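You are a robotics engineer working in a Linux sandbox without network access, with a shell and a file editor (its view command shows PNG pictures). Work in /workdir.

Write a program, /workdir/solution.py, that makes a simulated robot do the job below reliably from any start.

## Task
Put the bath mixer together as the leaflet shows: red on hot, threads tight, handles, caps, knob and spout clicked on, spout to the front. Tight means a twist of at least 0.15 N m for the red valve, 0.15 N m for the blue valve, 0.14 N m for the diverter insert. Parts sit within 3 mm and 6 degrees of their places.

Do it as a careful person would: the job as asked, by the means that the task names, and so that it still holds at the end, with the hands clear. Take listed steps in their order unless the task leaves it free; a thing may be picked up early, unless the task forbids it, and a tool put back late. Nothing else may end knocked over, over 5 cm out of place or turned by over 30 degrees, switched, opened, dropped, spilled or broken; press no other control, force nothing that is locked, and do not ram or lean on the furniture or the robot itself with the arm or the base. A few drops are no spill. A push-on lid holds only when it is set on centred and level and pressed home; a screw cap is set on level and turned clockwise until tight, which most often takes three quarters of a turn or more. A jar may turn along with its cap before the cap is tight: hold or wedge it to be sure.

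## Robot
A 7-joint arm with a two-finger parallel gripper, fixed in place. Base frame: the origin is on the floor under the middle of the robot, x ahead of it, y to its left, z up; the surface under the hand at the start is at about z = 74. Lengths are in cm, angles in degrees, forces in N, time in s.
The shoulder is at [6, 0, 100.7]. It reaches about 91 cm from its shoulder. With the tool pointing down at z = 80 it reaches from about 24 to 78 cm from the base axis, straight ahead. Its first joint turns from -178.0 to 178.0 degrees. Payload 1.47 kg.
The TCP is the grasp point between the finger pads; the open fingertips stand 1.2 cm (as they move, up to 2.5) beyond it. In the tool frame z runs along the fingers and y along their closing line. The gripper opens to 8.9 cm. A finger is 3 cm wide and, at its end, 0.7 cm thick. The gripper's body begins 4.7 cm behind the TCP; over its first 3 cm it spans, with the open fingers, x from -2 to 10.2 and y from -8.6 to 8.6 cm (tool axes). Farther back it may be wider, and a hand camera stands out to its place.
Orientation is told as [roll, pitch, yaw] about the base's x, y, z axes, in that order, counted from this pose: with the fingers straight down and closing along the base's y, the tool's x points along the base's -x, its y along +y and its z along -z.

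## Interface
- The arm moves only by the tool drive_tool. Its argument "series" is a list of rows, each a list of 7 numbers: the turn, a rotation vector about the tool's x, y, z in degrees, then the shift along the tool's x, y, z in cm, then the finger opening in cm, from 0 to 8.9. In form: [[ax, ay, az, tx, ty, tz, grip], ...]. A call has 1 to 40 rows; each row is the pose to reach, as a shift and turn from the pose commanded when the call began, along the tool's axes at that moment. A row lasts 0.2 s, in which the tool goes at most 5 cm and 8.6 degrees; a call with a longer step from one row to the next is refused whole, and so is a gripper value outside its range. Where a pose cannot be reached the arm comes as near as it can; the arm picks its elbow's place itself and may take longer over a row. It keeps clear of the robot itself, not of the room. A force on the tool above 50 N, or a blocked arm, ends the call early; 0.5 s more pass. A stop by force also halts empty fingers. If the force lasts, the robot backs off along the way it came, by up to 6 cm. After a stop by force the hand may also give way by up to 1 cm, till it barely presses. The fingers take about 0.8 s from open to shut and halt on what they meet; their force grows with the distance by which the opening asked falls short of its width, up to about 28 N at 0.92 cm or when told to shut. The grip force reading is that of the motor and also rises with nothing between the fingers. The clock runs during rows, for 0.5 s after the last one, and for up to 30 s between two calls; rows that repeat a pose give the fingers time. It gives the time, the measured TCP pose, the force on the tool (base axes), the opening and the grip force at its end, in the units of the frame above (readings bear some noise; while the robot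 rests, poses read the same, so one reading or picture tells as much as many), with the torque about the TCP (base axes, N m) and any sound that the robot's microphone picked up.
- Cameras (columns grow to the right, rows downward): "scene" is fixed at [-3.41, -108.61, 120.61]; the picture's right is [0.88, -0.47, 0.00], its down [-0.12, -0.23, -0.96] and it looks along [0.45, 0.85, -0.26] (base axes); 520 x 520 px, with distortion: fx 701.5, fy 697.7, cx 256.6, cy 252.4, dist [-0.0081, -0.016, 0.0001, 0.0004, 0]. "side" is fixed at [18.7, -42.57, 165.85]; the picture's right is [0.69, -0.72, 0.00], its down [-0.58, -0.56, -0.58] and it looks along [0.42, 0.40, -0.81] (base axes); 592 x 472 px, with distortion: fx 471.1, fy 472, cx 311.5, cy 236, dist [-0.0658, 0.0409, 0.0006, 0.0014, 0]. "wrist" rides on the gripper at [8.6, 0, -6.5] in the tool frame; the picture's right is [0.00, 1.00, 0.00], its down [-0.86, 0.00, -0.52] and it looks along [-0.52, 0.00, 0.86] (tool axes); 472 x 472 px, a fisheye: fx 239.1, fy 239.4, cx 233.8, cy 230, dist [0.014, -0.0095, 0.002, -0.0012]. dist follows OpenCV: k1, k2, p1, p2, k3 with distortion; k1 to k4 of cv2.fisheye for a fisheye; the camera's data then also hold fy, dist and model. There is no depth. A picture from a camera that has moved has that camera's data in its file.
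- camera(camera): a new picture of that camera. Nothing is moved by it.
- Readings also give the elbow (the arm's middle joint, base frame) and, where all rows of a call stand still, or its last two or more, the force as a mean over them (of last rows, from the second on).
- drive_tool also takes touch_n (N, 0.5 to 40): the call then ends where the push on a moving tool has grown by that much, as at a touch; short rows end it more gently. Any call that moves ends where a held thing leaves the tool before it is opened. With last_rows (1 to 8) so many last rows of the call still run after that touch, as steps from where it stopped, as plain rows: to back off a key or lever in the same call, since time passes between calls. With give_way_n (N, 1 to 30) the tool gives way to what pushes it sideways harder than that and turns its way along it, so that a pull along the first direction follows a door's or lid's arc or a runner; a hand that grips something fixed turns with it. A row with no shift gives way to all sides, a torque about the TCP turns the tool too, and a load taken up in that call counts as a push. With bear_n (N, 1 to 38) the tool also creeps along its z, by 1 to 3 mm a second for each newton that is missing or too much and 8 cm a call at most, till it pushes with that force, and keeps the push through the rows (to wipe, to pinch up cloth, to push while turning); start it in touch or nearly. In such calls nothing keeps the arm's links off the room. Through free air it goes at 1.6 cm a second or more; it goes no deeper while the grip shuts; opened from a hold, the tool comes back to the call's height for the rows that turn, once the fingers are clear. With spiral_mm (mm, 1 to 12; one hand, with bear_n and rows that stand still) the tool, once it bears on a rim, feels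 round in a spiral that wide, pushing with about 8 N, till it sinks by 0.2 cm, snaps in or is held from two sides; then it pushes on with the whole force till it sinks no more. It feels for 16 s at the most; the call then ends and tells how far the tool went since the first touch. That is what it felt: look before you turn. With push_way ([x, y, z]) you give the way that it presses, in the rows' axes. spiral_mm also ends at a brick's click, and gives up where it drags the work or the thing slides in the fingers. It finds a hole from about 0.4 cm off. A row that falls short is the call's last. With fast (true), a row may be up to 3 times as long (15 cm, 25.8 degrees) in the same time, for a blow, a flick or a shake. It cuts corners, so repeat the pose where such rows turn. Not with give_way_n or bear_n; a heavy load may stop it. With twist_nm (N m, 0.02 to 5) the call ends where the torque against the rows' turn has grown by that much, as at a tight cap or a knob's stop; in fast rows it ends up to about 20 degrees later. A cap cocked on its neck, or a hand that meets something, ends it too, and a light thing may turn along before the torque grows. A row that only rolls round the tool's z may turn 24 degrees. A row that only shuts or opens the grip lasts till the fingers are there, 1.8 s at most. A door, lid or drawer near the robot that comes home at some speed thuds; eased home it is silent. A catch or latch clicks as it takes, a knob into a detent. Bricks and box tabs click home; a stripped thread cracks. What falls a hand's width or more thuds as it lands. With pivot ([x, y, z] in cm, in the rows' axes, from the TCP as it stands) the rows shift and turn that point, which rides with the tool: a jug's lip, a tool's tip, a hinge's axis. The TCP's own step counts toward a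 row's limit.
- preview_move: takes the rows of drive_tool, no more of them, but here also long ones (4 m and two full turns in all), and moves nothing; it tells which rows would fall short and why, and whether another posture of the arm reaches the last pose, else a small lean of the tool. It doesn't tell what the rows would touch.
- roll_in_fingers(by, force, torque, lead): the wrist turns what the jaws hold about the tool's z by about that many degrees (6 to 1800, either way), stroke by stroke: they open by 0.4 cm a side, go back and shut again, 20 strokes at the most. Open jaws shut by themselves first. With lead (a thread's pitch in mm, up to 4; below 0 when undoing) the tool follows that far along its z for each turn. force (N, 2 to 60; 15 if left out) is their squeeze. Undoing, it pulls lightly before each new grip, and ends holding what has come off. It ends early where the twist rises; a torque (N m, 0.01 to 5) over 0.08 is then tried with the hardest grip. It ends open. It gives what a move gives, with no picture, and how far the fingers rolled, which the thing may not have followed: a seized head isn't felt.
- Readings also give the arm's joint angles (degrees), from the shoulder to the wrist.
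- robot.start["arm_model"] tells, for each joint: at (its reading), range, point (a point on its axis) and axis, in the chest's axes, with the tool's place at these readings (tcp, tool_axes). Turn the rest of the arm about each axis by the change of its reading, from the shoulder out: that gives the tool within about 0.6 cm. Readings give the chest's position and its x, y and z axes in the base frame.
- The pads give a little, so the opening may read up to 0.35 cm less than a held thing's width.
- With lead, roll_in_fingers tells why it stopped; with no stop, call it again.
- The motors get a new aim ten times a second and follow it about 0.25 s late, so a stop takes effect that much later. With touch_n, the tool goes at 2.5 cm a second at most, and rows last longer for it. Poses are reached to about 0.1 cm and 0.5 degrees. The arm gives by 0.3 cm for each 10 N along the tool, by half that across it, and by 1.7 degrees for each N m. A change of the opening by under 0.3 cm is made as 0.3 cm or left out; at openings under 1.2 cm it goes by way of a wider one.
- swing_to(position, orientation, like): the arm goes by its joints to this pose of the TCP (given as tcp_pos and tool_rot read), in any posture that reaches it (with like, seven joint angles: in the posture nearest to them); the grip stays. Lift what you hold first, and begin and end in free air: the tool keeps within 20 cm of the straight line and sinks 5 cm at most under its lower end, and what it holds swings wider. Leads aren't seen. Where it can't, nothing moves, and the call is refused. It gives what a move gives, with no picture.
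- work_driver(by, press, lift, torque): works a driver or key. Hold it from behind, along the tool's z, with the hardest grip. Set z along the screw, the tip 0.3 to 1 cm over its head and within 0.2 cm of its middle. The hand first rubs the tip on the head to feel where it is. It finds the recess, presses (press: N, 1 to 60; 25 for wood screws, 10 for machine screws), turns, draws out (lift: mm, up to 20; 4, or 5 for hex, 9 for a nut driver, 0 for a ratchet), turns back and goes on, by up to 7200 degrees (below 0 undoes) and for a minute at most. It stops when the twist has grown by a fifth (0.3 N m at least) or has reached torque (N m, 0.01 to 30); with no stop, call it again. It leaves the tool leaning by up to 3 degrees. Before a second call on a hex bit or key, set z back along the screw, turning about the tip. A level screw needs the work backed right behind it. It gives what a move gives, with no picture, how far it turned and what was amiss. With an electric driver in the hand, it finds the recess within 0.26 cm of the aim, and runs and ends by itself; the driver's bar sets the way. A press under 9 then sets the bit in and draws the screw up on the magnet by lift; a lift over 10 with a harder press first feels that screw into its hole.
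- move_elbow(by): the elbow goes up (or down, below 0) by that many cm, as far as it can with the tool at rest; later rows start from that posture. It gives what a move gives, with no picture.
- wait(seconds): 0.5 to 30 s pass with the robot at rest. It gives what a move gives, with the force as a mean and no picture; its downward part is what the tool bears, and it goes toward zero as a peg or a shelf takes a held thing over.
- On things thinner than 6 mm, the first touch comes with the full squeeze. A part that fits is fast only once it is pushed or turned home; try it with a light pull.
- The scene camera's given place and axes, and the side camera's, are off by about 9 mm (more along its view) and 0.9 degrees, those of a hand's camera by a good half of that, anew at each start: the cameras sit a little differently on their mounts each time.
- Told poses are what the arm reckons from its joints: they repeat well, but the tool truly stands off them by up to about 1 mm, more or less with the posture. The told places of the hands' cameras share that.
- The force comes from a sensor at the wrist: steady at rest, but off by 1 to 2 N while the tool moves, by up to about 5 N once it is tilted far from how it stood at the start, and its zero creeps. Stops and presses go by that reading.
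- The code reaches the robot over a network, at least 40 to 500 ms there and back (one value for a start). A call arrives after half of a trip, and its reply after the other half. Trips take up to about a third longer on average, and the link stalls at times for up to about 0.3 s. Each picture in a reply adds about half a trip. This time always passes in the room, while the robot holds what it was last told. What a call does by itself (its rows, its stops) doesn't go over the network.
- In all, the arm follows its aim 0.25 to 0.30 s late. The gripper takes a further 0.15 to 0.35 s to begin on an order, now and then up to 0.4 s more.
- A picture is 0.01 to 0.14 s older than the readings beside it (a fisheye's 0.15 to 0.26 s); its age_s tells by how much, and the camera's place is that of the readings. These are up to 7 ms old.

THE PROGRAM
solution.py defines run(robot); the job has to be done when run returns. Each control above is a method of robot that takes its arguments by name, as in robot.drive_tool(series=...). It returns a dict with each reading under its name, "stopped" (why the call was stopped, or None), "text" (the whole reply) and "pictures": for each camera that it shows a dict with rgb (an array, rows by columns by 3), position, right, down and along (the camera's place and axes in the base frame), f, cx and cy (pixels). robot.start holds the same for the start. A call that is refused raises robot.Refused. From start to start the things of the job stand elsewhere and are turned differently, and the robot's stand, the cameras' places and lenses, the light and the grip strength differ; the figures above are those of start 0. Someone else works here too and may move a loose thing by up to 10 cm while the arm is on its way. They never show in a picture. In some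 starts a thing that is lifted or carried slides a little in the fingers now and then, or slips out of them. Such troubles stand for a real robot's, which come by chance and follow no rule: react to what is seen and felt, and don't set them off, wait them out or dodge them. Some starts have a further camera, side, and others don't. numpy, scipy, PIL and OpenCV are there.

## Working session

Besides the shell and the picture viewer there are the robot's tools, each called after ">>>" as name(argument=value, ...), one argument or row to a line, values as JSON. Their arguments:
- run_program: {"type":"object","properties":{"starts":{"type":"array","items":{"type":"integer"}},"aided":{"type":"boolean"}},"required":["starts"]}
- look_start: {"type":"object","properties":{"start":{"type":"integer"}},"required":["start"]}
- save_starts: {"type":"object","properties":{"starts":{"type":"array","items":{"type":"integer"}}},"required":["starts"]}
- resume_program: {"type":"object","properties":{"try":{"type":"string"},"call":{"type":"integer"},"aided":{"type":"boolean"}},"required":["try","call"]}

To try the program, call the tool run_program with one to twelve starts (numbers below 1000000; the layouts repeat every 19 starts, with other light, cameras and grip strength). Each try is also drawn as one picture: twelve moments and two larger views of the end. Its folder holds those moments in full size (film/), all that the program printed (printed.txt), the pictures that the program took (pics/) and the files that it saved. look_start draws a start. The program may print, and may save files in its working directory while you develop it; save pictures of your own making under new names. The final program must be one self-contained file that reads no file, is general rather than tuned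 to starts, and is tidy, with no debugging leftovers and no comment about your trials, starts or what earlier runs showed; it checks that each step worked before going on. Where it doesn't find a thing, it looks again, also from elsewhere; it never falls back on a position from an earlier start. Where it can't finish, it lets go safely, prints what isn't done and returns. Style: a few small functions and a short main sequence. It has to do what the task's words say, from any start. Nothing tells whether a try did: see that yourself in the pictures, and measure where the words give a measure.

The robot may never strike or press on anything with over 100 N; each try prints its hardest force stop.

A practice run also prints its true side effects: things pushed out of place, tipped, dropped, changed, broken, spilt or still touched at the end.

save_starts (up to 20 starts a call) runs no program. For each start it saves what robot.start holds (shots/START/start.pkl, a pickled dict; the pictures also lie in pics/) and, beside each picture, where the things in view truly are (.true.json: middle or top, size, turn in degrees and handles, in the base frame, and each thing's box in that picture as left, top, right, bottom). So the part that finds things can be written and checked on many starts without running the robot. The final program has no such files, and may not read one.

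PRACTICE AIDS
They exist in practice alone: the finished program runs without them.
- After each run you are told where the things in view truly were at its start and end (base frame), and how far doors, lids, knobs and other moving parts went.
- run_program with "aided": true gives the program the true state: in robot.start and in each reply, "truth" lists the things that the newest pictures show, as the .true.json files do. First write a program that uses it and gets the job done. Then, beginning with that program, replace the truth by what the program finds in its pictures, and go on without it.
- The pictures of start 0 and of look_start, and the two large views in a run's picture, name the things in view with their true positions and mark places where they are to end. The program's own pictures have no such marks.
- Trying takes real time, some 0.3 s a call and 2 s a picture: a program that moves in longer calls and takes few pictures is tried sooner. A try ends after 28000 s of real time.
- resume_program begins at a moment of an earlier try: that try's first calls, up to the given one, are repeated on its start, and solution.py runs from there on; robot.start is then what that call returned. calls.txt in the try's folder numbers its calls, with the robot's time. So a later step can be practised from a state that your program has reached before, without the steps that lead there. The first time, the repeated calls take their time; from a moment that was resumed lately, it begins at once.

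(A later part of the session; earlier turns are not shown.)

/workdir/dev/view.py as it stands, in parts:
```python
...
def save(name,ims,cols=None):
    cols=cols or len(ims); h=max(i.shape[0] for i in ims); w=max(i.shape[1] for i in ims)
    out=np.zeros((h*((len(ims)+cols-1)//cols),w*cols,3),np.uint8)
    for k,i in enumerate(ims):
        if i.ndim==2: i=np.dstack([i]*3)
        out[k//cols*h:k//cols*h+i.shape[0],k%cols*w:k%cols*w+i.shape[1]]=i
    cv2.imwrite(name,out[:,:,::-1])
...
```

View /workdir/runs/039_start201/film.png

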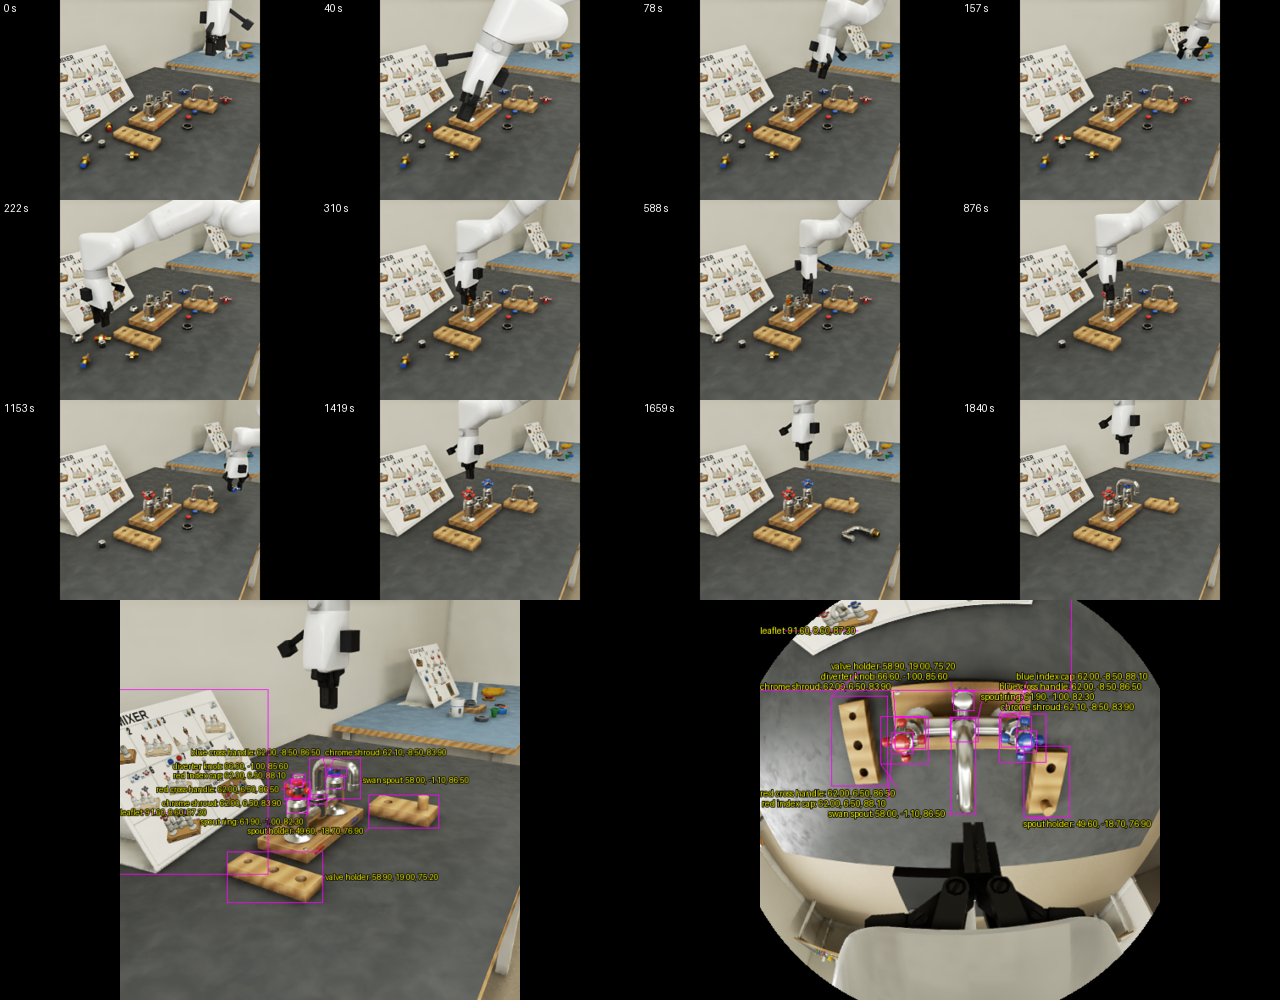

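```bash
cd /workdir; ls runs/039_start201 runs/039_start201/film; head -5 runs/039_start201/calls.txt | cut -c1-300; grep -n "roll_in" runs/039_start201/calls.txt | cut -c1-400; tail -5 runs/039_start201/calls.txt | cut -c1-300
```

```text
runs/039_start201:
calls.txt
film
film.png
pics
printed.txt
solution.py

runs/039_start201/film:
00_0s.png
01_40s.png
02_78s.png
03_157s.png
04_222s.png
05_310s.png
06_588s.png
07_876s.png
08_1153s.png
09_1419s.png
10_1659s.png
11_1840s.png
1 1.1 s drive_tool
2 3.9 s swing_to
3 10.9 s drive_tool
4 12.1 s wait
5 12.4 s camera
174:174 374.6 s roll_in_fingers
175:175 410.6 s roll_in_fingers
209:209 550.9 s roll_in_fingers
210:210 587.6 s roll_in_fingers
244:244 710.9 s roll_in_fingers
245:245 731.8 s roll_in_fingers
842 1833.8 s drive_tool
843 1835.6 s drive_tool
844 1837.3 s drive_tool
845 1838.7 s drive_tool
846 1840.3 s drive_tool
```

>>> run_program(
  starts=[206,207,208,209,210,211,212],
)

```text
start 206: the program ran to its end; ended at 1141 s after 462 calls; force stops 0; side effects: none; picture: runs/040_start206/film.png
truly, at the start (base frame, cm): chrome shroud middle [76.2, 21.4, 75.1], turned -116.0 degrees; chrome shroud middle [51.2, 14.9, 75.1], turned 0.0 degrees; spout ring middle [32.2, 17.3, 74.5], turned 109.0 degrees; red valve middle [41.4, 10.4, 75.2], turned -7.0 degrees; blue valve middle [43.4, 39.9, 75.2], turned -39.0 degrees; red cross handle middle [44.3, -11.4, 75.3], turned -108.0 degrees; blue cross handle middle [69.4, -26.8, 75.3], turned -109.0 degrees; red index cap middle [48.9, 5.4, 74.8], turned -107.0 degrees; blue index cap middle [46.2, -1.2, 74.8], turned -3.0 degrees; diverter insert middle [72.1, 8.5, 75.2], turned 122.0 degrees; diverter knob middle [66.3, 58.6, 75.2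], turned -30.0 degrees; swan spout middle [65.7, -10.5, 80.5], turned -71.0 degrees; valve holder middle [59.0, 29.0, 75.2], turned -90.0 degrees
truly, at the end (base frame, cm): chrome shroud middle [62.1, 1.5, 83.9], turned -164.0 degrees; chrome shroud middle [61.9, 16.5, 83.9], turned -27.0 degrees; spout ring middle [62.0, 9.1, 82.3], turned 150.0 degrees; red valve middle [62.0, 16.5, 83.9], turned -165.0 degrees; blue valve middle [62.0, 1.5, 83.9], turned -180.0 degrees; red cross handle middle [62.0, 16.5, 86.5], turned 0.0 degrees; blue cross handle middle [62.0, 1.5, 86.5], turned -90.0 degrees; red index cap middle [62.0, 16.5, 88.2], turned -146.0 degrees; blue index cap middle [62.0, 1.5, 88.1], turned 1.0 degrees; diverter insert middle [66.6, 9.0, 83.6], turned -178.0 degrees; diverter knob middle [66.6, 9.0, 85.6], turned -44.0 degrees; swan spout middle [58.0, 9.0, 86.5], turned -90.0 degrees; valve holder middle [59.0, 29.0, 75.2], turned -90.0 degrees; spout holder middle [65.8, -10.5, 76.9], turned -71.0 degrees; leaflet middle [93.0, 9.3, 87.3], turned -85.0 degrees
red handle: it is not where it was seen
The mixer is put together.

start 207: the program ran to its end; ended at 1006 s after 439 calls; force stops 0; side effects: none; picture: runs/040_start207/film.png
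truly, at the start (base frame, cm): chrome shroud middle [44.6, 16.2, 75.1], turned -144.0 degrees; chrome shroud middle [55.0, 31.3, 75.1], turned 3.0 degrees; spout ring middle [81.0, 18.4, 74.5], turned -48.0 degrees; red valve middle [51.2, 4.1, 75.2], turned -9.0 degrees; blue valve middle [63.5, 28.3, 75.2], turned 150.0 degrees; red cross handle middle [52.6, -35.4, 75.3], turned -15.0 degrees; blue cross handle middle [67.3, -27.6, 75.3], turned -37.0 degrees; red index cap middle [50.5, -2.6, 74.8], turned -84.0 degrees; blue index cap middle [53.6, -13.7, 74.8], turned -92.0 degrees; diverter insert middle [71.8, -1.5, 75.2], turned 75.0 degrees; diverter knob middle [69.4, 28.8, 75.2], turned -88.0 degrees; swan spout middle [64.0, -18.5, 80.5], turned -89.0 degrees; spout holder middle [64.2, -18.5, 76.9], turned -89.0 degrees
truly, at the end (base frame, cm): chrome shroud middle [62.0, -8.4, 83.9], turned -159.0 degrees; chrome shroud middle [62.0, 6.6, 83.9], turned 3.0 degrees; spout ring middle [61.9, -0.9, 82.3], turned 162.0 degrees; red valve middle [62.0, 6.5, 83.9], turned -179.0 degrees; blue valve middle [62.0, -8.5, 83.9], turned 164.0 degrees; red cross handle middle [62.0, 6.5, 86.5], turned 0.0 degrees; blue cross handle middle [62.0, -8.5, 86.5], turned 0.0 degrees; red index cap middle [62.0, 6.5, 88.1], turned -128.0 degrees; blue index cap middle [62.0, -8.5, 88.1], turned 57.0 degrees; diverter insert middle [66.6, -1.0, 83.6], turned 147.0 degrees; diverter knob middle [66.6, -1.0, 85.6], turned -90.0 degrees; swan spout middle [58.0, -1.0, 86.5], turned -90.0 degrees; spout holder middle [64.1, -18.5, 76.9], turned -89.0 degrees; valve holder middle [59.0, 19.0, 75.2], turned -90.0 degrees; leaflet middle [91.0, -10.3, 87.3], turned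 -74.0 degrees
The mixer is put together.

start 208: the program ran to its end; ended at 1154 s after 525 calls; force stops 0; side effects: none; picture: runs/040_start208/film.png
truly, at the start (base frame, cm): chrome shroud middle [46.4, 12.2, 75.1], turned -149.0 degrees; chrome shroud middle [65.5, 36.8, 75.1], turned -113.0 degrees; spout ring middle [77.8, 8.8, 74.5], turned 147.0 degrees; red valve middle [44.4, 33.3, 75.2], turned -127.0 degrees; blue valve middle [38.4, 13.7, 75.2], turned -16.0 degrees; red cross handle middle [47.5, -20.3, 75.3], turned -116.0 degrees; blue cross handle middle [69.8, -19.6, 75.3], turned 9.0 degrees; red index cap middle [53.3, 12.6, 74.8], turned -101.0 degrees; blue index cap middle [48.6, -2.8, 74.8], turned -121.0 degrees; diverter insert middle [44.9, 45.2, 75.2], turned -11.0 degrees; diverter knob middle [56.3, 36.4, 75.2], turned 123.0 degrees; swan spout middle [58.3, -9.7, 80.5], turned -88.0 degrees; valve holder middle [59.0, 29.0, 75.2], turned -90.0 degrees
truly, at the end (base frame, cm): chrome shroud middle [62.0, 16.6, 83.9], turned -134.0 degrees; chrome shroud middle [62.0, 1.5, 83.9], turned -158.0 degrees; spout ring middle [62.0, 9.0, 82.3], turned 149.0 degrees; red valve middle [62.0, 16.5, 83.9], turned -43.0 degrees; blue valve middle [62.0, 1.5, 83.9], turned 180.0 degrees; red cross handle middle [62.0, 16.5, 86.5], turned -91.0 degrees; blue cross handle middle [62.0, 1.5, 86.5], turned 0.0 degrees; red index cap middle [62.0, 16.5, 88.1], turned 109.0 degrees; blue index cap middle [62.0, 1.5, 88.1], turned -120.0 degrees; diverter insert middle [66.6, 9.0, 83.6], turned -168.0 degrees; diverter knob middle [66.6, 9.0, 85.6], turned 138.0 degrees; swan spout middle [58.0, 9.1, 86.5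], turned -91.0 degrees; spout holder middle [58.5, -9.7, 76.9], turned -88.0 degrees; valve holder middle [59.0, 29.0, 75.2], turned -90.0 degrees; leaflet middle [93.6, 20.3, 87.3], turned -90.0 degrees
red valve: it is not where it was seen
red valve: it slipped out of the fingers
The mixer is put together.

start 209: the program ran to its end; ended at 1076 s after 437 calls; force stops 0; side effects: none; picture: runs/040_start209/film.png
truly, at the start (base frame, cm): chrome shroud middle [73.5, 36.2, 75.1], turned 170.0 degrees; chrome shroud middle [65.9, 29.4, 75.1], turned -47.0 degrees; spout ring middle [41.1, 30.5, 74.5], turned -169.0 degrees; red valve middle [48.6, 27.7, 75.2], turned 149.0 degrees; blue valve middle [46.9, -7.7, 75.2], turned -137.0 degrees; red cross handle middle [47.4, -33.0, 75.3], turned 48.0 degrees; blue cross handle middle [64.7, -34.5, 75.3], turned -135.0 degrees; red index cap middle [53.6, -4.8, 74.8], turned -36.0 degrees; blue index cap middle [54.7, -20.6, 74.8], turned -38.0 degrees; diverter insert middle [64.5, -14.7, 75.2], turned 154.0 degrees; diverter knob middle [45.6, 37.8, 75.2], turned 153.0 degrees; swan spout middle [66.1, -23.4, 80.5], turned -103.0 degrees
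truly, at the end (base frame, cm): chrome shroud middle [62.0, -8.5, 83.9], turned 140.0 degrees; chrome shroud middle [62.0, 6.5, 83.9], turned -47.0 degrees; spout ring middle [62.0, -1.1, 82.3], turned -124.0 degrees; red valve middle [62.0, 6.5, 83.9], turned 169.0 degrees; blue valve middle [62.0, -8.5, 83.9], turned -151.0 degrees; red cross handle middle [62.0, 6.5, 86.5], turned 90.0 degrees; blue cross handle middle [62.0, -8.5, 86.5], turned 180.0 degrees; red index cap middle [62.0, 6.5, 88.1], turned 174.0 degrees; blue index cap middle [62.0, -8.5, 88.1], turned -62.0 degrees; diverter insert middle [66.6, -1.0, 83.6], turned 178.0 degrees; diverter knob middle [66.6, -1.0, 85.6], turned 152.0 degrees; swan spout middle [58.0, -1.0, 86.5], turned -90.0 degrees; valve holder middle [59.0, 19.0, 75.2], turned -90.0 degrees; leaflet middle [88.5, 5.1, 87.3], turned -84.0 degrees; spout holder middle [66.2, -23.5, 76.9], turned -103.0 degrees
The mixer is put together.

start 210: the program ran to its end; ended at 958 s after 406 calls; force stops 0; side effects: none; picture: runs/040_start210/film.png
truly, at the start (base frame, cm): chrome shroud middle [45.1, 18.3, 75.1], turned -48.0 degrees; chrome shroud middle [62.6, 31.8, 75.1], turned 178.0 degrees; spout ring middle [76.8, 17.7, 74.5], turned -141.0 degrees; red valve middle [77.7, 5.0, 75.2], turned -90.0 degrees; blue valve middle [77.3, -7.9, 75.2], turned 168.0 degrees; red cross handle middle [42.2, -36.6, 75.3], turned -82.0 degrees; blue cross handle middle [55.2, -42.7, 75.3], turned -84.0 degrees; red index cap middle [45.0, -13.6, 74.8], turned 173.0 degrees; blue index cap middle [51.4, -26.3, 74.8], turned -102.0 degrees; diverter insert middle [64.7, 5.4, 75.2], turned -19.0 degrees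; diverter knob middle [51.4, -5.8, 75.2], turned -9.0 degrees; swan spout middle [64.6, -30.4, 80.5], turned -83.0 degrees
truly, at the end (base frame, cm): chrome shroud middle [62.0, -18.4, 83.9], turned -62.0 degrees; chrome shroud middle [61.9, -3.5, 83.9], turned 178.0 degrees; spout ring middle [62.0, -11.0, 82.3], turned 68.0 degrees; red valve middle [62.0, -3.5, 83.9], turned 74.0 degrees; blue valve middle [62.0, -18.5, 83.9], turned -151.0 degrees; red cross handle middle [62.0, -3.5, 86.5], turned -91.0 degrees; blue cross handle middle [62.0, -18.5, 86.5], turned -90.0 degrees; red index cap middle [62.0, -3.5, 88.2], turned 173.0 degrees; blue index cap middle [62.0, -18.5, 88.1], turned -102.0 degrees; diverter insert middle [66.6, -11.0, 83.6], turned 60.0 degrees; diverter knob middle [66.6, -11.0, 85.6], turned -69.0 degrees; swan spout middle [58.0, -11.0, 86.5], turned -90.0 degrees; valve holder middle [53.1, 5.9, 75.2], turned -68.0 degrees; spout holder middle [64.7, -30.3, 76.9], turned -83.0 degrees; leaflet middle [94.0, -4.0, 87.3], turned -94.0 degrees
The mixer is put together.

start 211: the program ran to its end; ended at 1022 s after 409 calls; force stops 0; side effects: none; picture: runs/040_start211/film.png
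truly, at the start (base frame, cm): chrome shroud middle [43.3, 3.0, 75.1], turned -140.0 degrees; chrome shroud middle [74.2, -8.2, 75.1], turned 85.0 degrees; spout ring middle [40.8, -16.8, 74.5], turned 48.0 degrees; red valve middle [73.4, -17.0, 75.2], turned 158.0 degrees; blue valve middle [46.4, 17.7, 75.2], turned -63.0 degrees; red cross handle middle [48.3, -39.3, 75.3], turned -95.0 degrees; blue cross handle middle [60.2, -43.5, 75.3], turned -29.0 degrees; red index cap middle [52.8, -8.1, 74.8], turned 14.0 degrees; blue index cap middle [52.1, -14.1, 74.8], turned -98.0 degrees; diverter insert middle [61.2, 31.7, 75.2], turned -178.0 degrees; diverter knob middle [60.3, 15.3, 75.2], turned -35.0 degrees; swan spout middle [47.2, -28.4, 80.5], turned -113.0 degrees; valve holder middle [59.0, 9.0, 75.2], turned -90.0 degrees
truly, at the end (base frame, cm): chrome shroud middle [62.0, -18.4, 83.9], turned -154.0 degrees; chrome shroud middle [62.0, -3.4, 83.9], turned 54.0 degrees; spout ring middle [61.9, -11.0, 82.3], turned 0.0 degrees; blue valve middle [62.0, -18.5, 83.9], turned 166.0 degrees; red cross handle middle [62.0, -3.5, 86.5], turned -90.0 degrees; blue cross handle middle [62.0, -18.5, 86.5], turned -91.0 degrees; red index cap middle [62.0, -3.5, 88.1], turned 104.0 degrees; blue index cap middle [62.0, -18.5, 88.1], turned -157.0 degrees; diverter insert middle [66.6, -11.0, 83.6], turned -177.0 degrees; diverter knob middle [66.6, -11.0, 85.6], turned -124.0 degrees; swan spout middle [58.0, -11.0, 86.5], turned -90.0 degrees; valve holder middle [59.0, 9.0, 75.2], turned -90.0 degrees; spout holder middle [47.3, -28.4, 76.9], turned -113.0 degrees; leaflet middle [92.8, -10.1, 87.3], turned -78.0 degrees
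The mixer is put together.

start 212: the program ran to its end; ended at 1087 s after 485 calls; force stops 0; side effects: none; picture: runs/040_start212/film.png
truly, at the start (base frame, cm): chrome shroud middle [40.3, 34.5, 75.1], turned -114.0 degrees; chrome shroud middle [42.9, 0.8, 75.1], turned 144.0 degrees; spout ring middle [76.0, -11.8, 74.5], turned -92.0 degrees; red valve middle [56.2, 8.8, 75.2], turned -136.0 degrees; blue valve middle [39.8, 12.6, 75.2], turned -166.0 degrees; red cross handle middle [49.4, -25.8, 75.3], turned -74.0 degrees; blue cross handle middle [69.1, -29.5, 75.3], turned -69.0 degrees; red index cap middle [57.2, -5.1, 74.8], turned -70.0 degrees; blue index cap middle [58.4, -15.5, 74.8], turned 84.0 degrees; diverter insert middle [76.0, 16.4, 75.2], turned -115.0 degrees; diverter knob middle [63.8, 29.0, 75.2], turned -79.0 degrees; swan spout middle [69.1, -20.1, 80.5], turned -92.0 degrees; spout holder middle [69.3, -20.1, 76.9], turned -92.0 degrees
truly, at the end (base frame, cm): chrome shroud middle [67.0, -8.5, 83.9], turned -129.0 degrees; chrome shroud middle [67.0, 6.5, 83.9], turned 144.0 degrees; spout ring middle [67.1, -1.1, 82.3], turned 30.0 degrees; red valve middle [67.0, 6.5, 83.9], turned 164.0 degrees; blue valve middle [67.0, -8.5, 83.9], turned 175.0 degrees; red cross handle middle [67.0, 6.5, 86.5], turned 0.0 degrees; blue cross handle middle [67.0, -8.5, 86.5], turned 0.0 degrees; red index cap middle [67.0, 6.5, 88.1], turned 12.0 degrees; blue index cap middle [67.0, -8.5, 88.2], turned 84.0 degrees; diverter insert middle [71.6, -1.0, 83.6], turned 147.0 degrees; diverter knob middle [71.6, -1.0, 85.6], turned -78.0 degrees; swan spout middle [63.0, -1.0, 86.5], turned -90.0 degrees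; leaflet middle [89.8, 5.2, 87.3], turned -91.0 degrees; spout holder middle [69.2, -20.1, 76.9], turned -92.0 degrees; valve holder middle [65.7, 21.1, 75.2], turned -87.0 degrees
insert: it slipped out of the fingers
The mixer is put together.
```

```bash
cd /workdir; for d in runs/039_* runs/040_*; do cmp -s $d/solution.py solution.py && echo -n "$d same | " || echo -n "$d DIFFERENT | "; tr '\n' ';' < $d/printed.txt; echo; done
python3 - <<'E'
from PIL import Image, ImageDraw
import glob
ds=sorted(glob.glob('/workdir/runs/039_*')+glob.glob('/workdir/runs/040_*'))
W=Image.new('RGB',(5*320,3*320))
for i,d in enumerate(ds):
    im=Image.open(d+'/film.png'); w,h=im.size
    f=sorted(glob.glob(d+'/film/*.png'))[-1]
    a=Image.open(f).convert('RGB'); print(d,im.size,a.size)
    a=a.resize((320,int(320*a.size[1]/a.size[0])),Image.LANCZOS); ImageDraw.Draw(a).text((4,4),d[-3:],fill=(255,255,0))
    W.paste(a,((i%5)*320,(i//5)*320))
W.save('/tmp/ends.png')
E
```

```text
runs/039_start200 same | red valve: it slipped out of the fingers;The mixer is put together.;
runs/039_start201 same | red valve: it slipped out of the fingers;blue handle: it slipped out of the fingers;blue handle: it slipped out of the fingers;spout: it would not go on;spout: it is not home;The mixer is put together.;
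runs/039_start202 same | The mixer is put together.;
runs/039_start203 same | blue valve: it is not where it was seen;The mixer is put together.;
runs/039_start204 same | The mixer is put together.;
runs/039_start205 same | insert: it is not where it was seen;The mixer is put together.;
runs/040_start206 same | red handle: it is not where it was seen;The mixer is put together.;
runs/040_start207 same | The mixer is put together.;
runs/040_start208 same | red valve: it is not where it was seen;red valve: it slipped out of the fingers;The mixer is put together.;
runs/040_start209 same | The mixer is put together.;
runs/040_start210 same | The mixer is put together.;
runs/040_start211 same | The mixer is put together.;
runs/040_start212 same | insert: it slipped out of the fingers;The mixer is put together.;
/workdir/runs/039_start200 (1280, 1000) (640, 400)
/workdir/runs/039_start201 (1280, 1000) (640, 400)
/workdir/runs/039_start202 (1280, 1000) (640, 400)
/workdir/runs/039_start203 (1280, 1000) (640, 400)
/workdir/runs/039_start204 (1280, 1000) (640, 400)
/workdir/runs/039_start205 (1280, 1000) (640, 400)
/workdir/runs/040_start206 (1280, 1000) (640, 400)
/workdir/runs/040_start207 (1280, 1000) (640, 400)
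/workdir/runs/040_start208 (1280, 1000) (640, 400)
/workdir/runs/040_start209 (1280, 1000) (640, 400)
/workdir/runs/040_start210 (1280, 1000) (640, 400)
/workdir/runs/040_start211 (1280, 1000) (640, 400)
/workdir/runs/040_start212 (1280, 1000) (640, 400)
```

View /workdir/runs/040_start211/film.png

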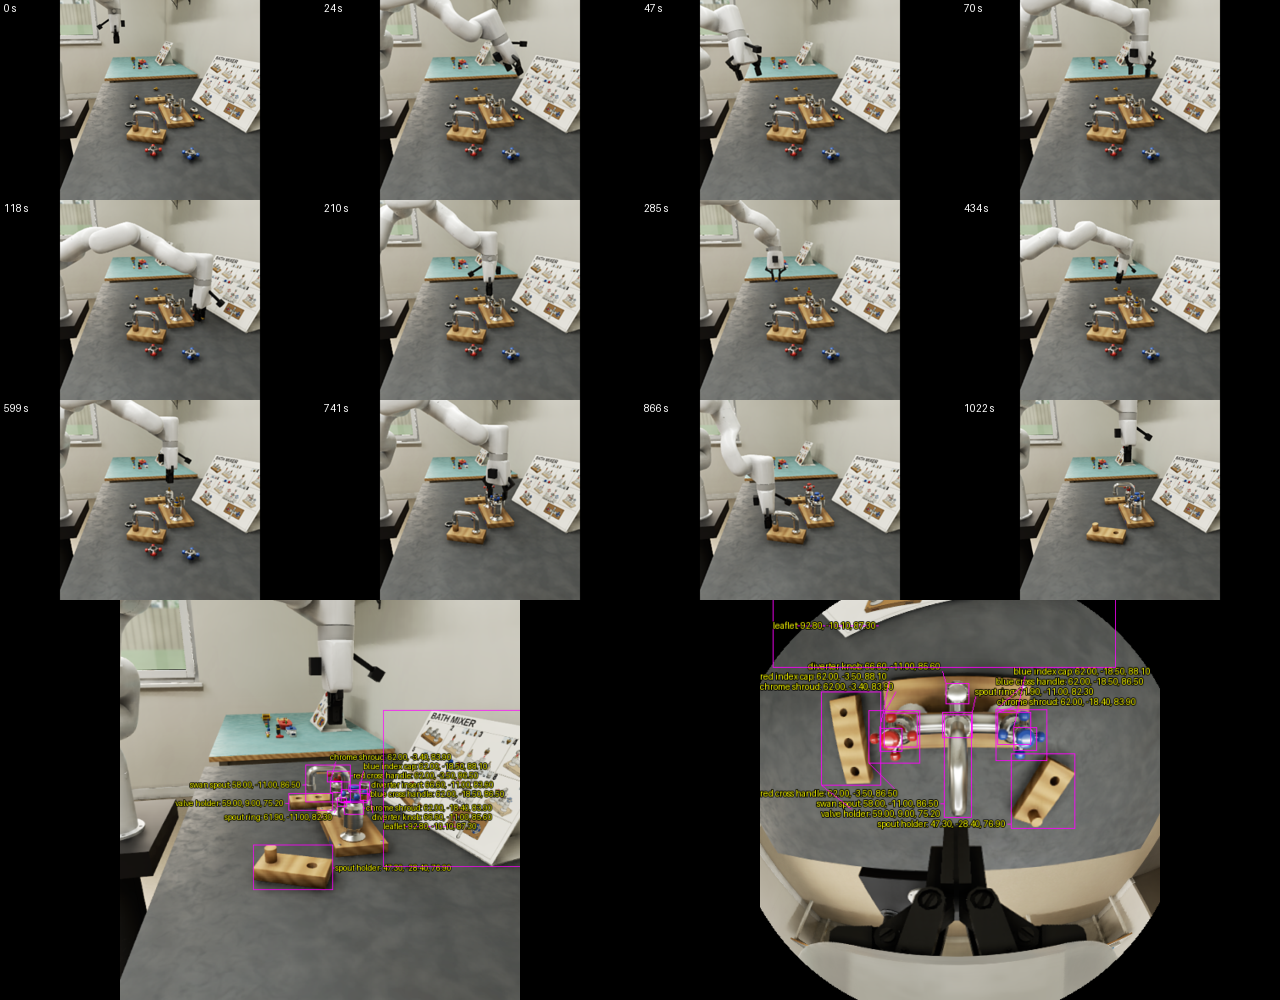

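View /tmp/ends.png

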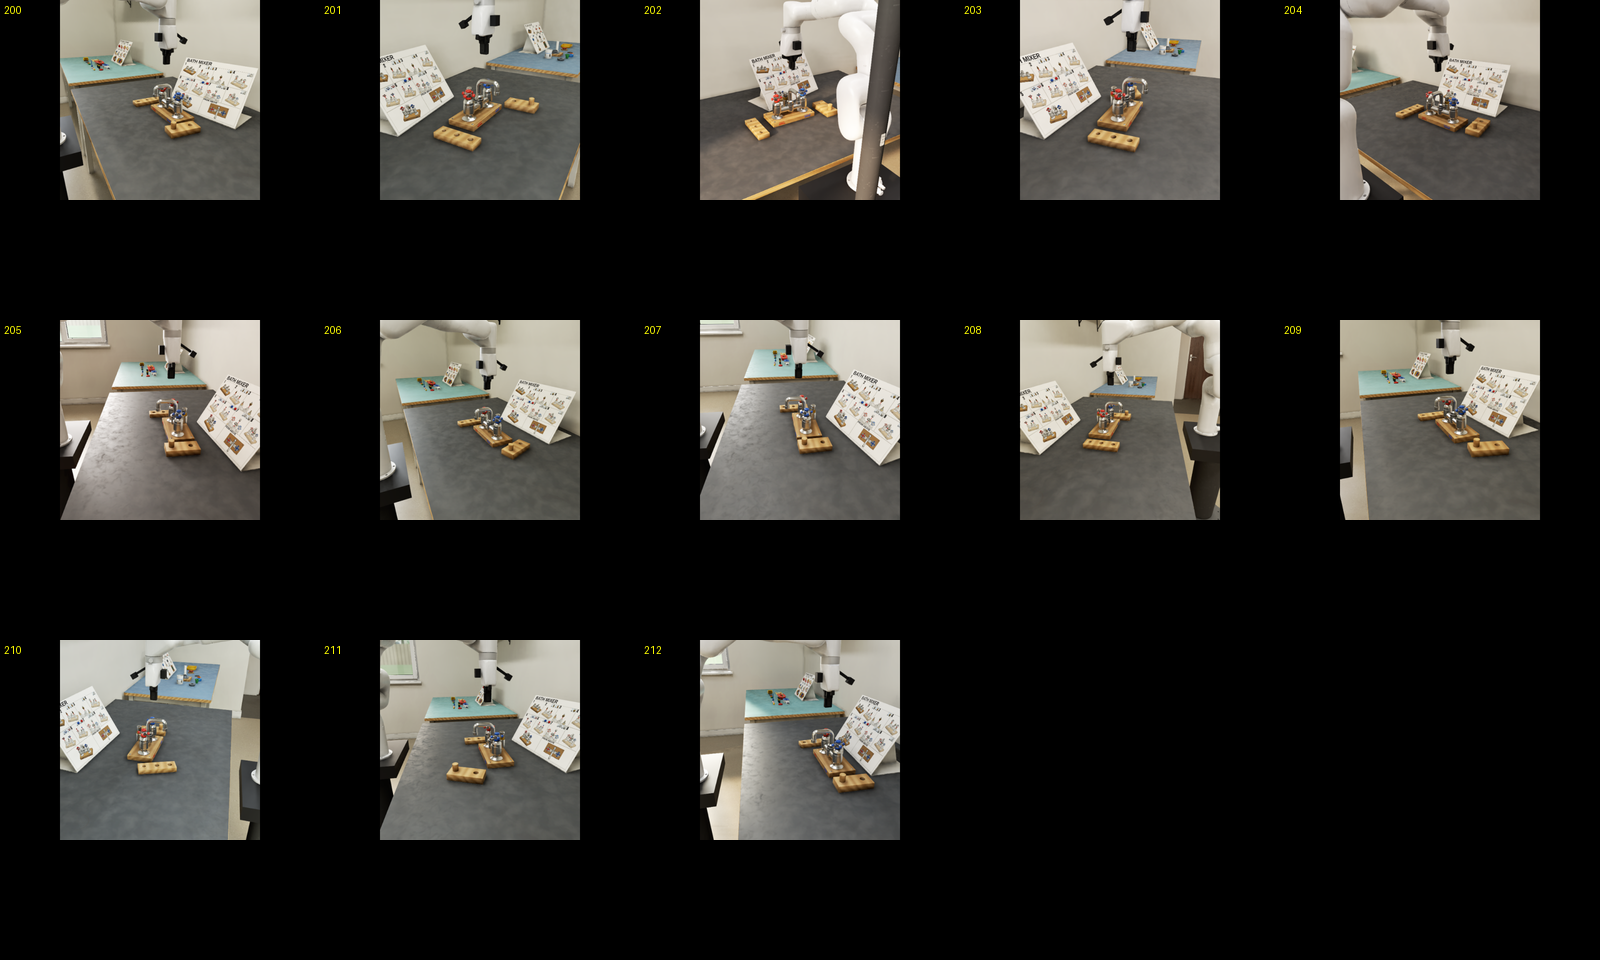

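>>> run_program(
  starts=[213,214,215,216,217,218],
)

```text
start 213: the program ran to its end; ended at 1191 s after 544 calls; force stops 0; side effects: none; picture: runs/041_start213/film.png
truly, at the start (base frame, cm): chrome shroud middle [73.6, 1.1, 75.1], turned 21.0 degrees; chrome shroud middle [72.2, 16.2, 75.1], turned 138.0 degrees; spout ring middle [41.6, -17.4, 74.5], turned -175.0 degrees; red valve middle [68.4, 38.1, 75.2], turned 96.0 degrees; blue valve middle [44.9, 4.8, 75.2], turned -44.0 degrees; red cross handle middle [48.9, -35.6, 75.3], turned 27.0 degrees; blue cross handle middle [62.9, -35.4, 75.3], turned -58.0 degrees; red index cap middle [51.5, -1.2, 74.8], turned -99.0 degrees; blue index cap middle [51.3, -9.2, 74.8], turned 88.0 degrees; diverter insert middle [54.0, -1.7, 75.4], turned -172.0 degrees; diverter knob middle [50.5, 24.7, 75.2], turned 2.0 degrees; swan spout middle [59.4, -13.2, 77.1], turned -114.0 degrees; valve holder middle [59.0, 19.0, 75.2], turned -90.0 degrees
truly, at the end (base frame, cm): chrome shroud middle [62.0, -8.5, 83.9], turned -55.0 degrees; chrome shroud middle [62.0, 6.5, 83.9], turned 123.0 degrees; spout ring middle [62.0, -1.0, 82.3], turned -129.0 degrees; red valve middle [62.0, 6.5, 83.9], turned 135.0 degrees; blue valve middle [62.0, -8.5, 83.9], turned 164.0 degrees; red cross handle middle [62.0, 6.5, 86.5], turned -180.0 degrees; blue cross handle middle [62.0, -8.5, 86.5], turned -91.0 degrees; red index cap middle [62.0, 6.5, 88.1], turned -177.0 degrees; blue index cap middle [62.0, -8.5, 88.2], turned 28.0 degrees; diverter insert middle [66.6, -1.0, 83.6], turned -166.0 degrees; diverter knob middle [66.6, -1.0, 85.6], turned -89.0 degrees; swan spout middle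 [58.0, -1.0, 86.5], turned -90.0 degrees; valve holder middle [59.0, 19.0, 75.2], turned -90.0 degrees; spout holder middle [58.9, -21.1, 76.9], turned -91.0 degrees; leaflet middle [90.7, -7.0, 87.3], turned -85.0 degrees
red handle: it is not where it was seen
The mixer is put together.

start 214: the program ran to its end; ended at 911 s after 409 calls; force stops 0; side effects: none; picture: runs/041_start214/film.png
truly, at the start (base frame, cm): chrome shroud middle [39.6, 4.6, 75.1], turned -176.0 degrees; chrome shroud middle [66.4, 45.2, 75.1], turned -179.0 degrees; spout ring middle [72.2, 7.4, 74.5], turned -160.0 degrees; red valve middle [37.7, 19.3, 75.2], turned 14.0 degrees; blue valve middle [59.1, 26.6, 75.2], turned 65.0 degrees; red cross handle middle [52.2, -27.4, 75.3], turned -53.0 degrees; blue cross handle middle [69.7, -31.4, 75.3], turned -34.0 degrees; red index cap middle [47.1, -1.6, 74.8], turned 89.0 degrees; blue index cap middle [39.5, -11.2, 74.8], turned 79.0 degrees; diverter insert middle [47.7, 7.9, 75.2], turned 147.0 degrees; diverter knob middle [60.4, 34.8, 75.2], turned 20.0 degrees; swan spout middle [65.8, -21.2, 80.5], turned -89.0 degrees; spout holder middle [66.0, -21.2, 76.9], turned -89.0 degrees
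truly, at the end (base frame, cm): chrome shroud middle [62.0, 6.5, 83.9], turned -175.0 degrees; chrome shroud middle [62.0, -8.5, 83.9], turned 167.0 degrees; spout ring middle [62.0, -1.0, 82.3], turned -118.0 degrees; red valve middle [62.0, 6.5, 83.9], turned -180.0 degrees; blue valve middle [62.0, -8.5, 83.9], turned -153.0 degrees; red cross handle middle [62.0, 6.5, 86.5], turned 0.0 degrees; blue cross handle middle [62.0, -8.5, 86.5], turned -90.0 degrees; red index cap middle [62.0, 6.5, 88.2], turned 84.0 degrees; blue index cap middle [62.0, -8.5, 88.2], turned 79.0 degrees; diverter insert middle [66.6, -1.0, 83.6], turned -179.0 degrees; diverter knob middle [66.6, -1.0, 85.6], turned 14.0 degrees; swan spout middle [58.0, -1.0, 86.5], turned -90.0 degrees; valve holder middle [59.0, 19.0, 75.2], turned -90.0 degrees; spout holder middle [65.9, -21.2, 76.9], turned -89.0 degrees; leaflet middle [91.4, 7.8, 87.3], turned -96.0 degrees
The mixer is put together.

start 215: the program ran to its end; ended at 1407 s after 661 calls; force stops 1, the hardest at 50 N; side effects: none; picture: runs/041_start215/film.png
truly, at the start (base frame, cm): chrome shroud middle [74.8, 29.9, 75.1], turned 32.0 degrees; chrome shroud middle [45.9, 8.1, 75.1], turned 158.0 degrees; spout ring middle [43.0, -20.3, 74.5], turned -158.0 degrees; red valve middle [48.4, 17.8, 75.2], turned 177.0 degrees; blue valve middle [48.2, 27.1, 75.2], turned -28.0 degrees; red cross handle middle [52.7, -40.6, 75.3], turned -100.0 degrees; blue cross handle middle [69.5, -43.7, 75.3], turned -51.0 degrees; red index cap middle [46.6, -9.0, 74.8], turned 11.0 degrees; blue index cap middle [54.8, -23.9, 74.8], turned 56.0 degrees; diverter insert middle [57.0, 34.3, 75.2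], turned -17.0 degrees; diverter knob middle [59.1, 26.1, 75.2], turned -91.0 degrees; swan spout middle [58.0, -31.4, 80.5], turned -91.0 degrees; valve holder middle [59.0, 9.0, 75.2], turned -90.0 degrees
truly, at the end (base frame, cm): chrome shroud middle [62.1, -18.5, 83.9], turned 17.0 degrees; chrome shroud middle [62.0, -3.4, 83.9], turned 157.0 degrees; spout ring middle [62.0, -10.9, 82.3], turned 156.0 degrees; red valve middle [62.0, -3.5, 83.9], turned -160.0 degrees; blue valve middle [62.0, -18.5, 83.9], turned 117.0 degrees; red cross handle middle [62.0, -3.5, 86.5], turned -91.0 degrees; blue cross handle middle [62.0, -18.5, 86.5], turned -90.0 degrees; red index cap middle [62.0, -3.5, 88.1], turned 11.0 degrees; blue index cap middle [62.0, -18.5, 88.1], turned -30.0 degrees; diverter insert middle [66.6, -11.0, 83.6], turned 180.0 degrees; diverter knob middle [52.8, 25.9, 75.2], turned -68.0 degrees; swan spout middle [58.0, -31.4, 80.5], turned -91.0 degrees; valve holder middle [59.0, 9.0, 75.2], turned -90.0 degrees
knob: it slipped out of the fingers
knob: it would not go on
knob: it would not go on
knob: it would not go on
knob: the fingers did not get it
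knob: the fingers did not get it
Not done: knob, spout

start 216: the program ran to its end; ended at 1017 s after 414 calls; force stops 0; side effects: none; picture: runs/041_start216/film.png
truly, at the start (base frame, cm): chrome shroud middle [52.8, -2.0, 75.1], turned 177.0 degrees; chrome shroud middle [64.9, 22.7, 75.1], turned -52.0 degrees; spout ring middle [80.3, 5.1, 74.5], turned 26.0 degrees; red valve middle [45.2, -0.6, 75.2], turned -178.0 degrees; blue valve middle [58.2, 25.8, 75.2], turned 136.0 degrees; red cross handle middle [44.4, -29.4, 75.3], turned -49.0 degrees; blue cross handle middle [79.6, -33.6, 75.3], turned -38.0 degrees; red index cap middle [57.8, -9.5, 74.8], turned 124.0 degrees; blue index cap middle [58.3, -14.6, 74.8], turned 124.0 degrees; diverter insert middle [50.4, -11.3, 75.2], turned -30.0 degrees; diverter knob middle [60.1, 36.5, 75.2], turned -131.0 degrees; swan spout middle [65.7, -26.0, 80.5], turned -83.0 degrees; valve holder middle [64.0, 14.0, 75.2], turned -90.0 degrees
truly, at the end (base frame, cm): chrome shroud middle [67.1, 1.5, 83.9], turned 177.0 degrees; chrome shroud middle [67.0, -13.5, 83.9], turned -67.0 degrees; spout ring middle [67.0, -6.0, 82.3], turned -150.0 degrees; red valve middle [67.0, 1.5, 83.9], turned -178.0 degrees; blue valve middle [67.0, -13.5, 83.9], turned 165.0 degrees; red cross handle middle [67.0, 1.5, 86.5], turned 0.0 degrees; blue cross handle middle [67.0, -13.5, 86.5], turned -90.0 degrees; red index cap middle [67.0, 1.5, 88.1], turned -146.0 degrees; blue index cap middle [67.0, -13.5, 88.2], turned 154.0 degrees; diverter insert middle [71.6, -6.0, 83.6], turned -93.0 degrees; diverter knob middle [71.6, -6.0, 85.6], turned -125.0 degrees; swan spout middle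 [63.0, -6.0, 86.5], turned -90.0 degrees; spout holder middle [65.8, -25.9, 76.9], turned -83.0 degrees; valve holder middle [64.0, 14.0, 75.2], turned -90.0 degrees; leaflet middle [95.6, -0.4, 87.3], turned -91.0 degrees
The mixer is put together.

start 217: the program ran to its end; ended at 949 s after 414 calls; force stops 0; side effects: none; picture: runs/041_start217/film.png
truly, at the start (base frame, cm): chrome shroud middle [66.4, 16.6, 75.1], turned 164.0 degrees; chrome shroud middle [57.3, 21.6, 75.1], turned -129.0 degrees; spout ring middle [78.8, -12.4, 74.5], turned -161.0 degrees; red valve middle [77.6, 6.2, 75.2], turned 42.0 degrees; blue valve middle [47.5, 21.3, 75.2], turned -62.0 degrees; red cross handle middle [58.5, -43.2, 75.3], turned -90.0 degrees; blue cross handle middle [78.2, -36.1, 75.3], turned -92.0 degrees; red index cap middle [53.9, -19.0, 74.8], turned -87.0 degrees; blue index cap middle [48.8, -22.6, 74.8], turned 18.0 degrees; diverter insert middle [49.9, -5.1, 75.2], turned 60.0 degrees; diverter knob middle [54.2, 32.0, 75.2], turned -70.0 degrees; swan spout middle [65.6, -30.5, 80.5], turned -102.0 degrees; valve holder middle [64.0, 9.0, 75.2], turned -90.0 degrees
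truly, at the end (base frame, cm): chrome shroud middle [67.1, -18.5, 83.9], turned 90.0 degrees; chrome shroud middle [67.0, -3.5, 83.9], turned -130.0 degrees; spout ring middle [66.9, -11.0, 82.3], turned 20.0 degrees; red valve middle [67.0, -3.5, 83.9], turned -136.0 degrees; blue valve middle [67.0, -18.5, 83.9], turned 166.0 degrees; red cross handle middle [67.0, -3.5, 86.5], turned -90.0 degrees; blue cross handle middle [67.0, -18.5, 86.5], turned -180.0 degrees; red index cap middle [67.0, -3.5, 88.1], turned -118.0 degrees; blue index cap middle [67.0, -18.5, 88.2], turned 19.0 degrees; diverter insert middle [71.6, -11.0, 83.6], turned -177.0 degrees; diverter knob middle [71.6, -11.0, 85.6], turned -86.0 degrees; swan spout middle [63.0, -11.0, 86.5], turned -90.0 degrees; spout holder middle [65.7, -30.5, 76.9], turned -102.0 degrees; valve holder middle [64.0, 9.0, 75.2], turned -90.0 degrees; leaflet middle [95.6, -12.6, 87.3], turned -98.0 degrees
The mixer is put together.

start 218: the program ran to its end; ended at 1134 s after 425 calls; force stops 0; side effects: none; picture: runs/041_start218/film.png
truly, at the start (base frame, cm): chrome shroud middle [77.7, 27.0, 75.1], turned 25.0 degrees; chrome shroud middle [61.1, 38.6, 75.1], turned 38.0 degrees; spout ring middle [40.4, 18.0, 74.5], turned -45.0 degrees; red valve middle [77.8, 16.8, 75.2], turned -33.0 degrees; blue valve middle [41.4, 3.2, 75.2], turned 126.0 degrees; red cross handle middle [51.1, -35.9, 75.3], turned 168.0 degrees; blue cross handle middle [64.2, -30.1, 75.3], turned -65.0 degrees; red index cap middle [46.7, -6.8, 74.8], turned -105.0 degrees; blue index cap middle [52.0, -11.6, 74.8], turned -78.0 degrees; diverter insert middle [47.0, 2.5, 75.2], turned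 -118.0 degrees; diverter knob middle [51.8, 35.6, 75.2], turned -164.0 degrees; swan spout middle [59.5, -20.6, 78.5], turned 6.0 degrees; spout holder middle [59.0, -21.1, 76.9], turned -90.0 degrees
truly, at the end (base frame, cm): chrome shroud middle [62.0, -8.4, 83.9], turned -3.0 degrees; chrome shroud middle [62.0, 6.6, 83.9], turned 39.0 degrees; spout ring middle [62.1, -1.0, 82.3], turned 0.0 degrees; red valve middle [62.0, 6.5, 83.9], turned -7.0 degrees; blue valve middle [62.0, -8.5, 83.9], turned 168.0 degrees; red cross handle middle [62.0, 6.5, 86.5], turned -180.0 degrees; blue cross handle middle [62.0, -8.5, 86.5], turned -91.0 degrees; red index cap middle [62.0, 6.5, 88.1], turned -105.0 degrees; blue index cap middle [62.0, -8.5, 88.1], turned -138.0 degrees; diverter insert middle [66.6, -1.0, 83.6], turned 180.0 degrees; diverter knob middle [66.6, -1.0, 85.6], turned -164.0 degrees; swan spout middle [58.0, -1.0, 86.5], turned -90.0 degrees; spout holder middle [59.0, -21.1, 76.9], turned -90.0 degrees; valve holder middle [59.0, 19.0, 75.2], turned -90.0 degrees; leaflet middle [87.6, -10.3, 87.3], turned -93.0 degrees
The mixer is put together.
```

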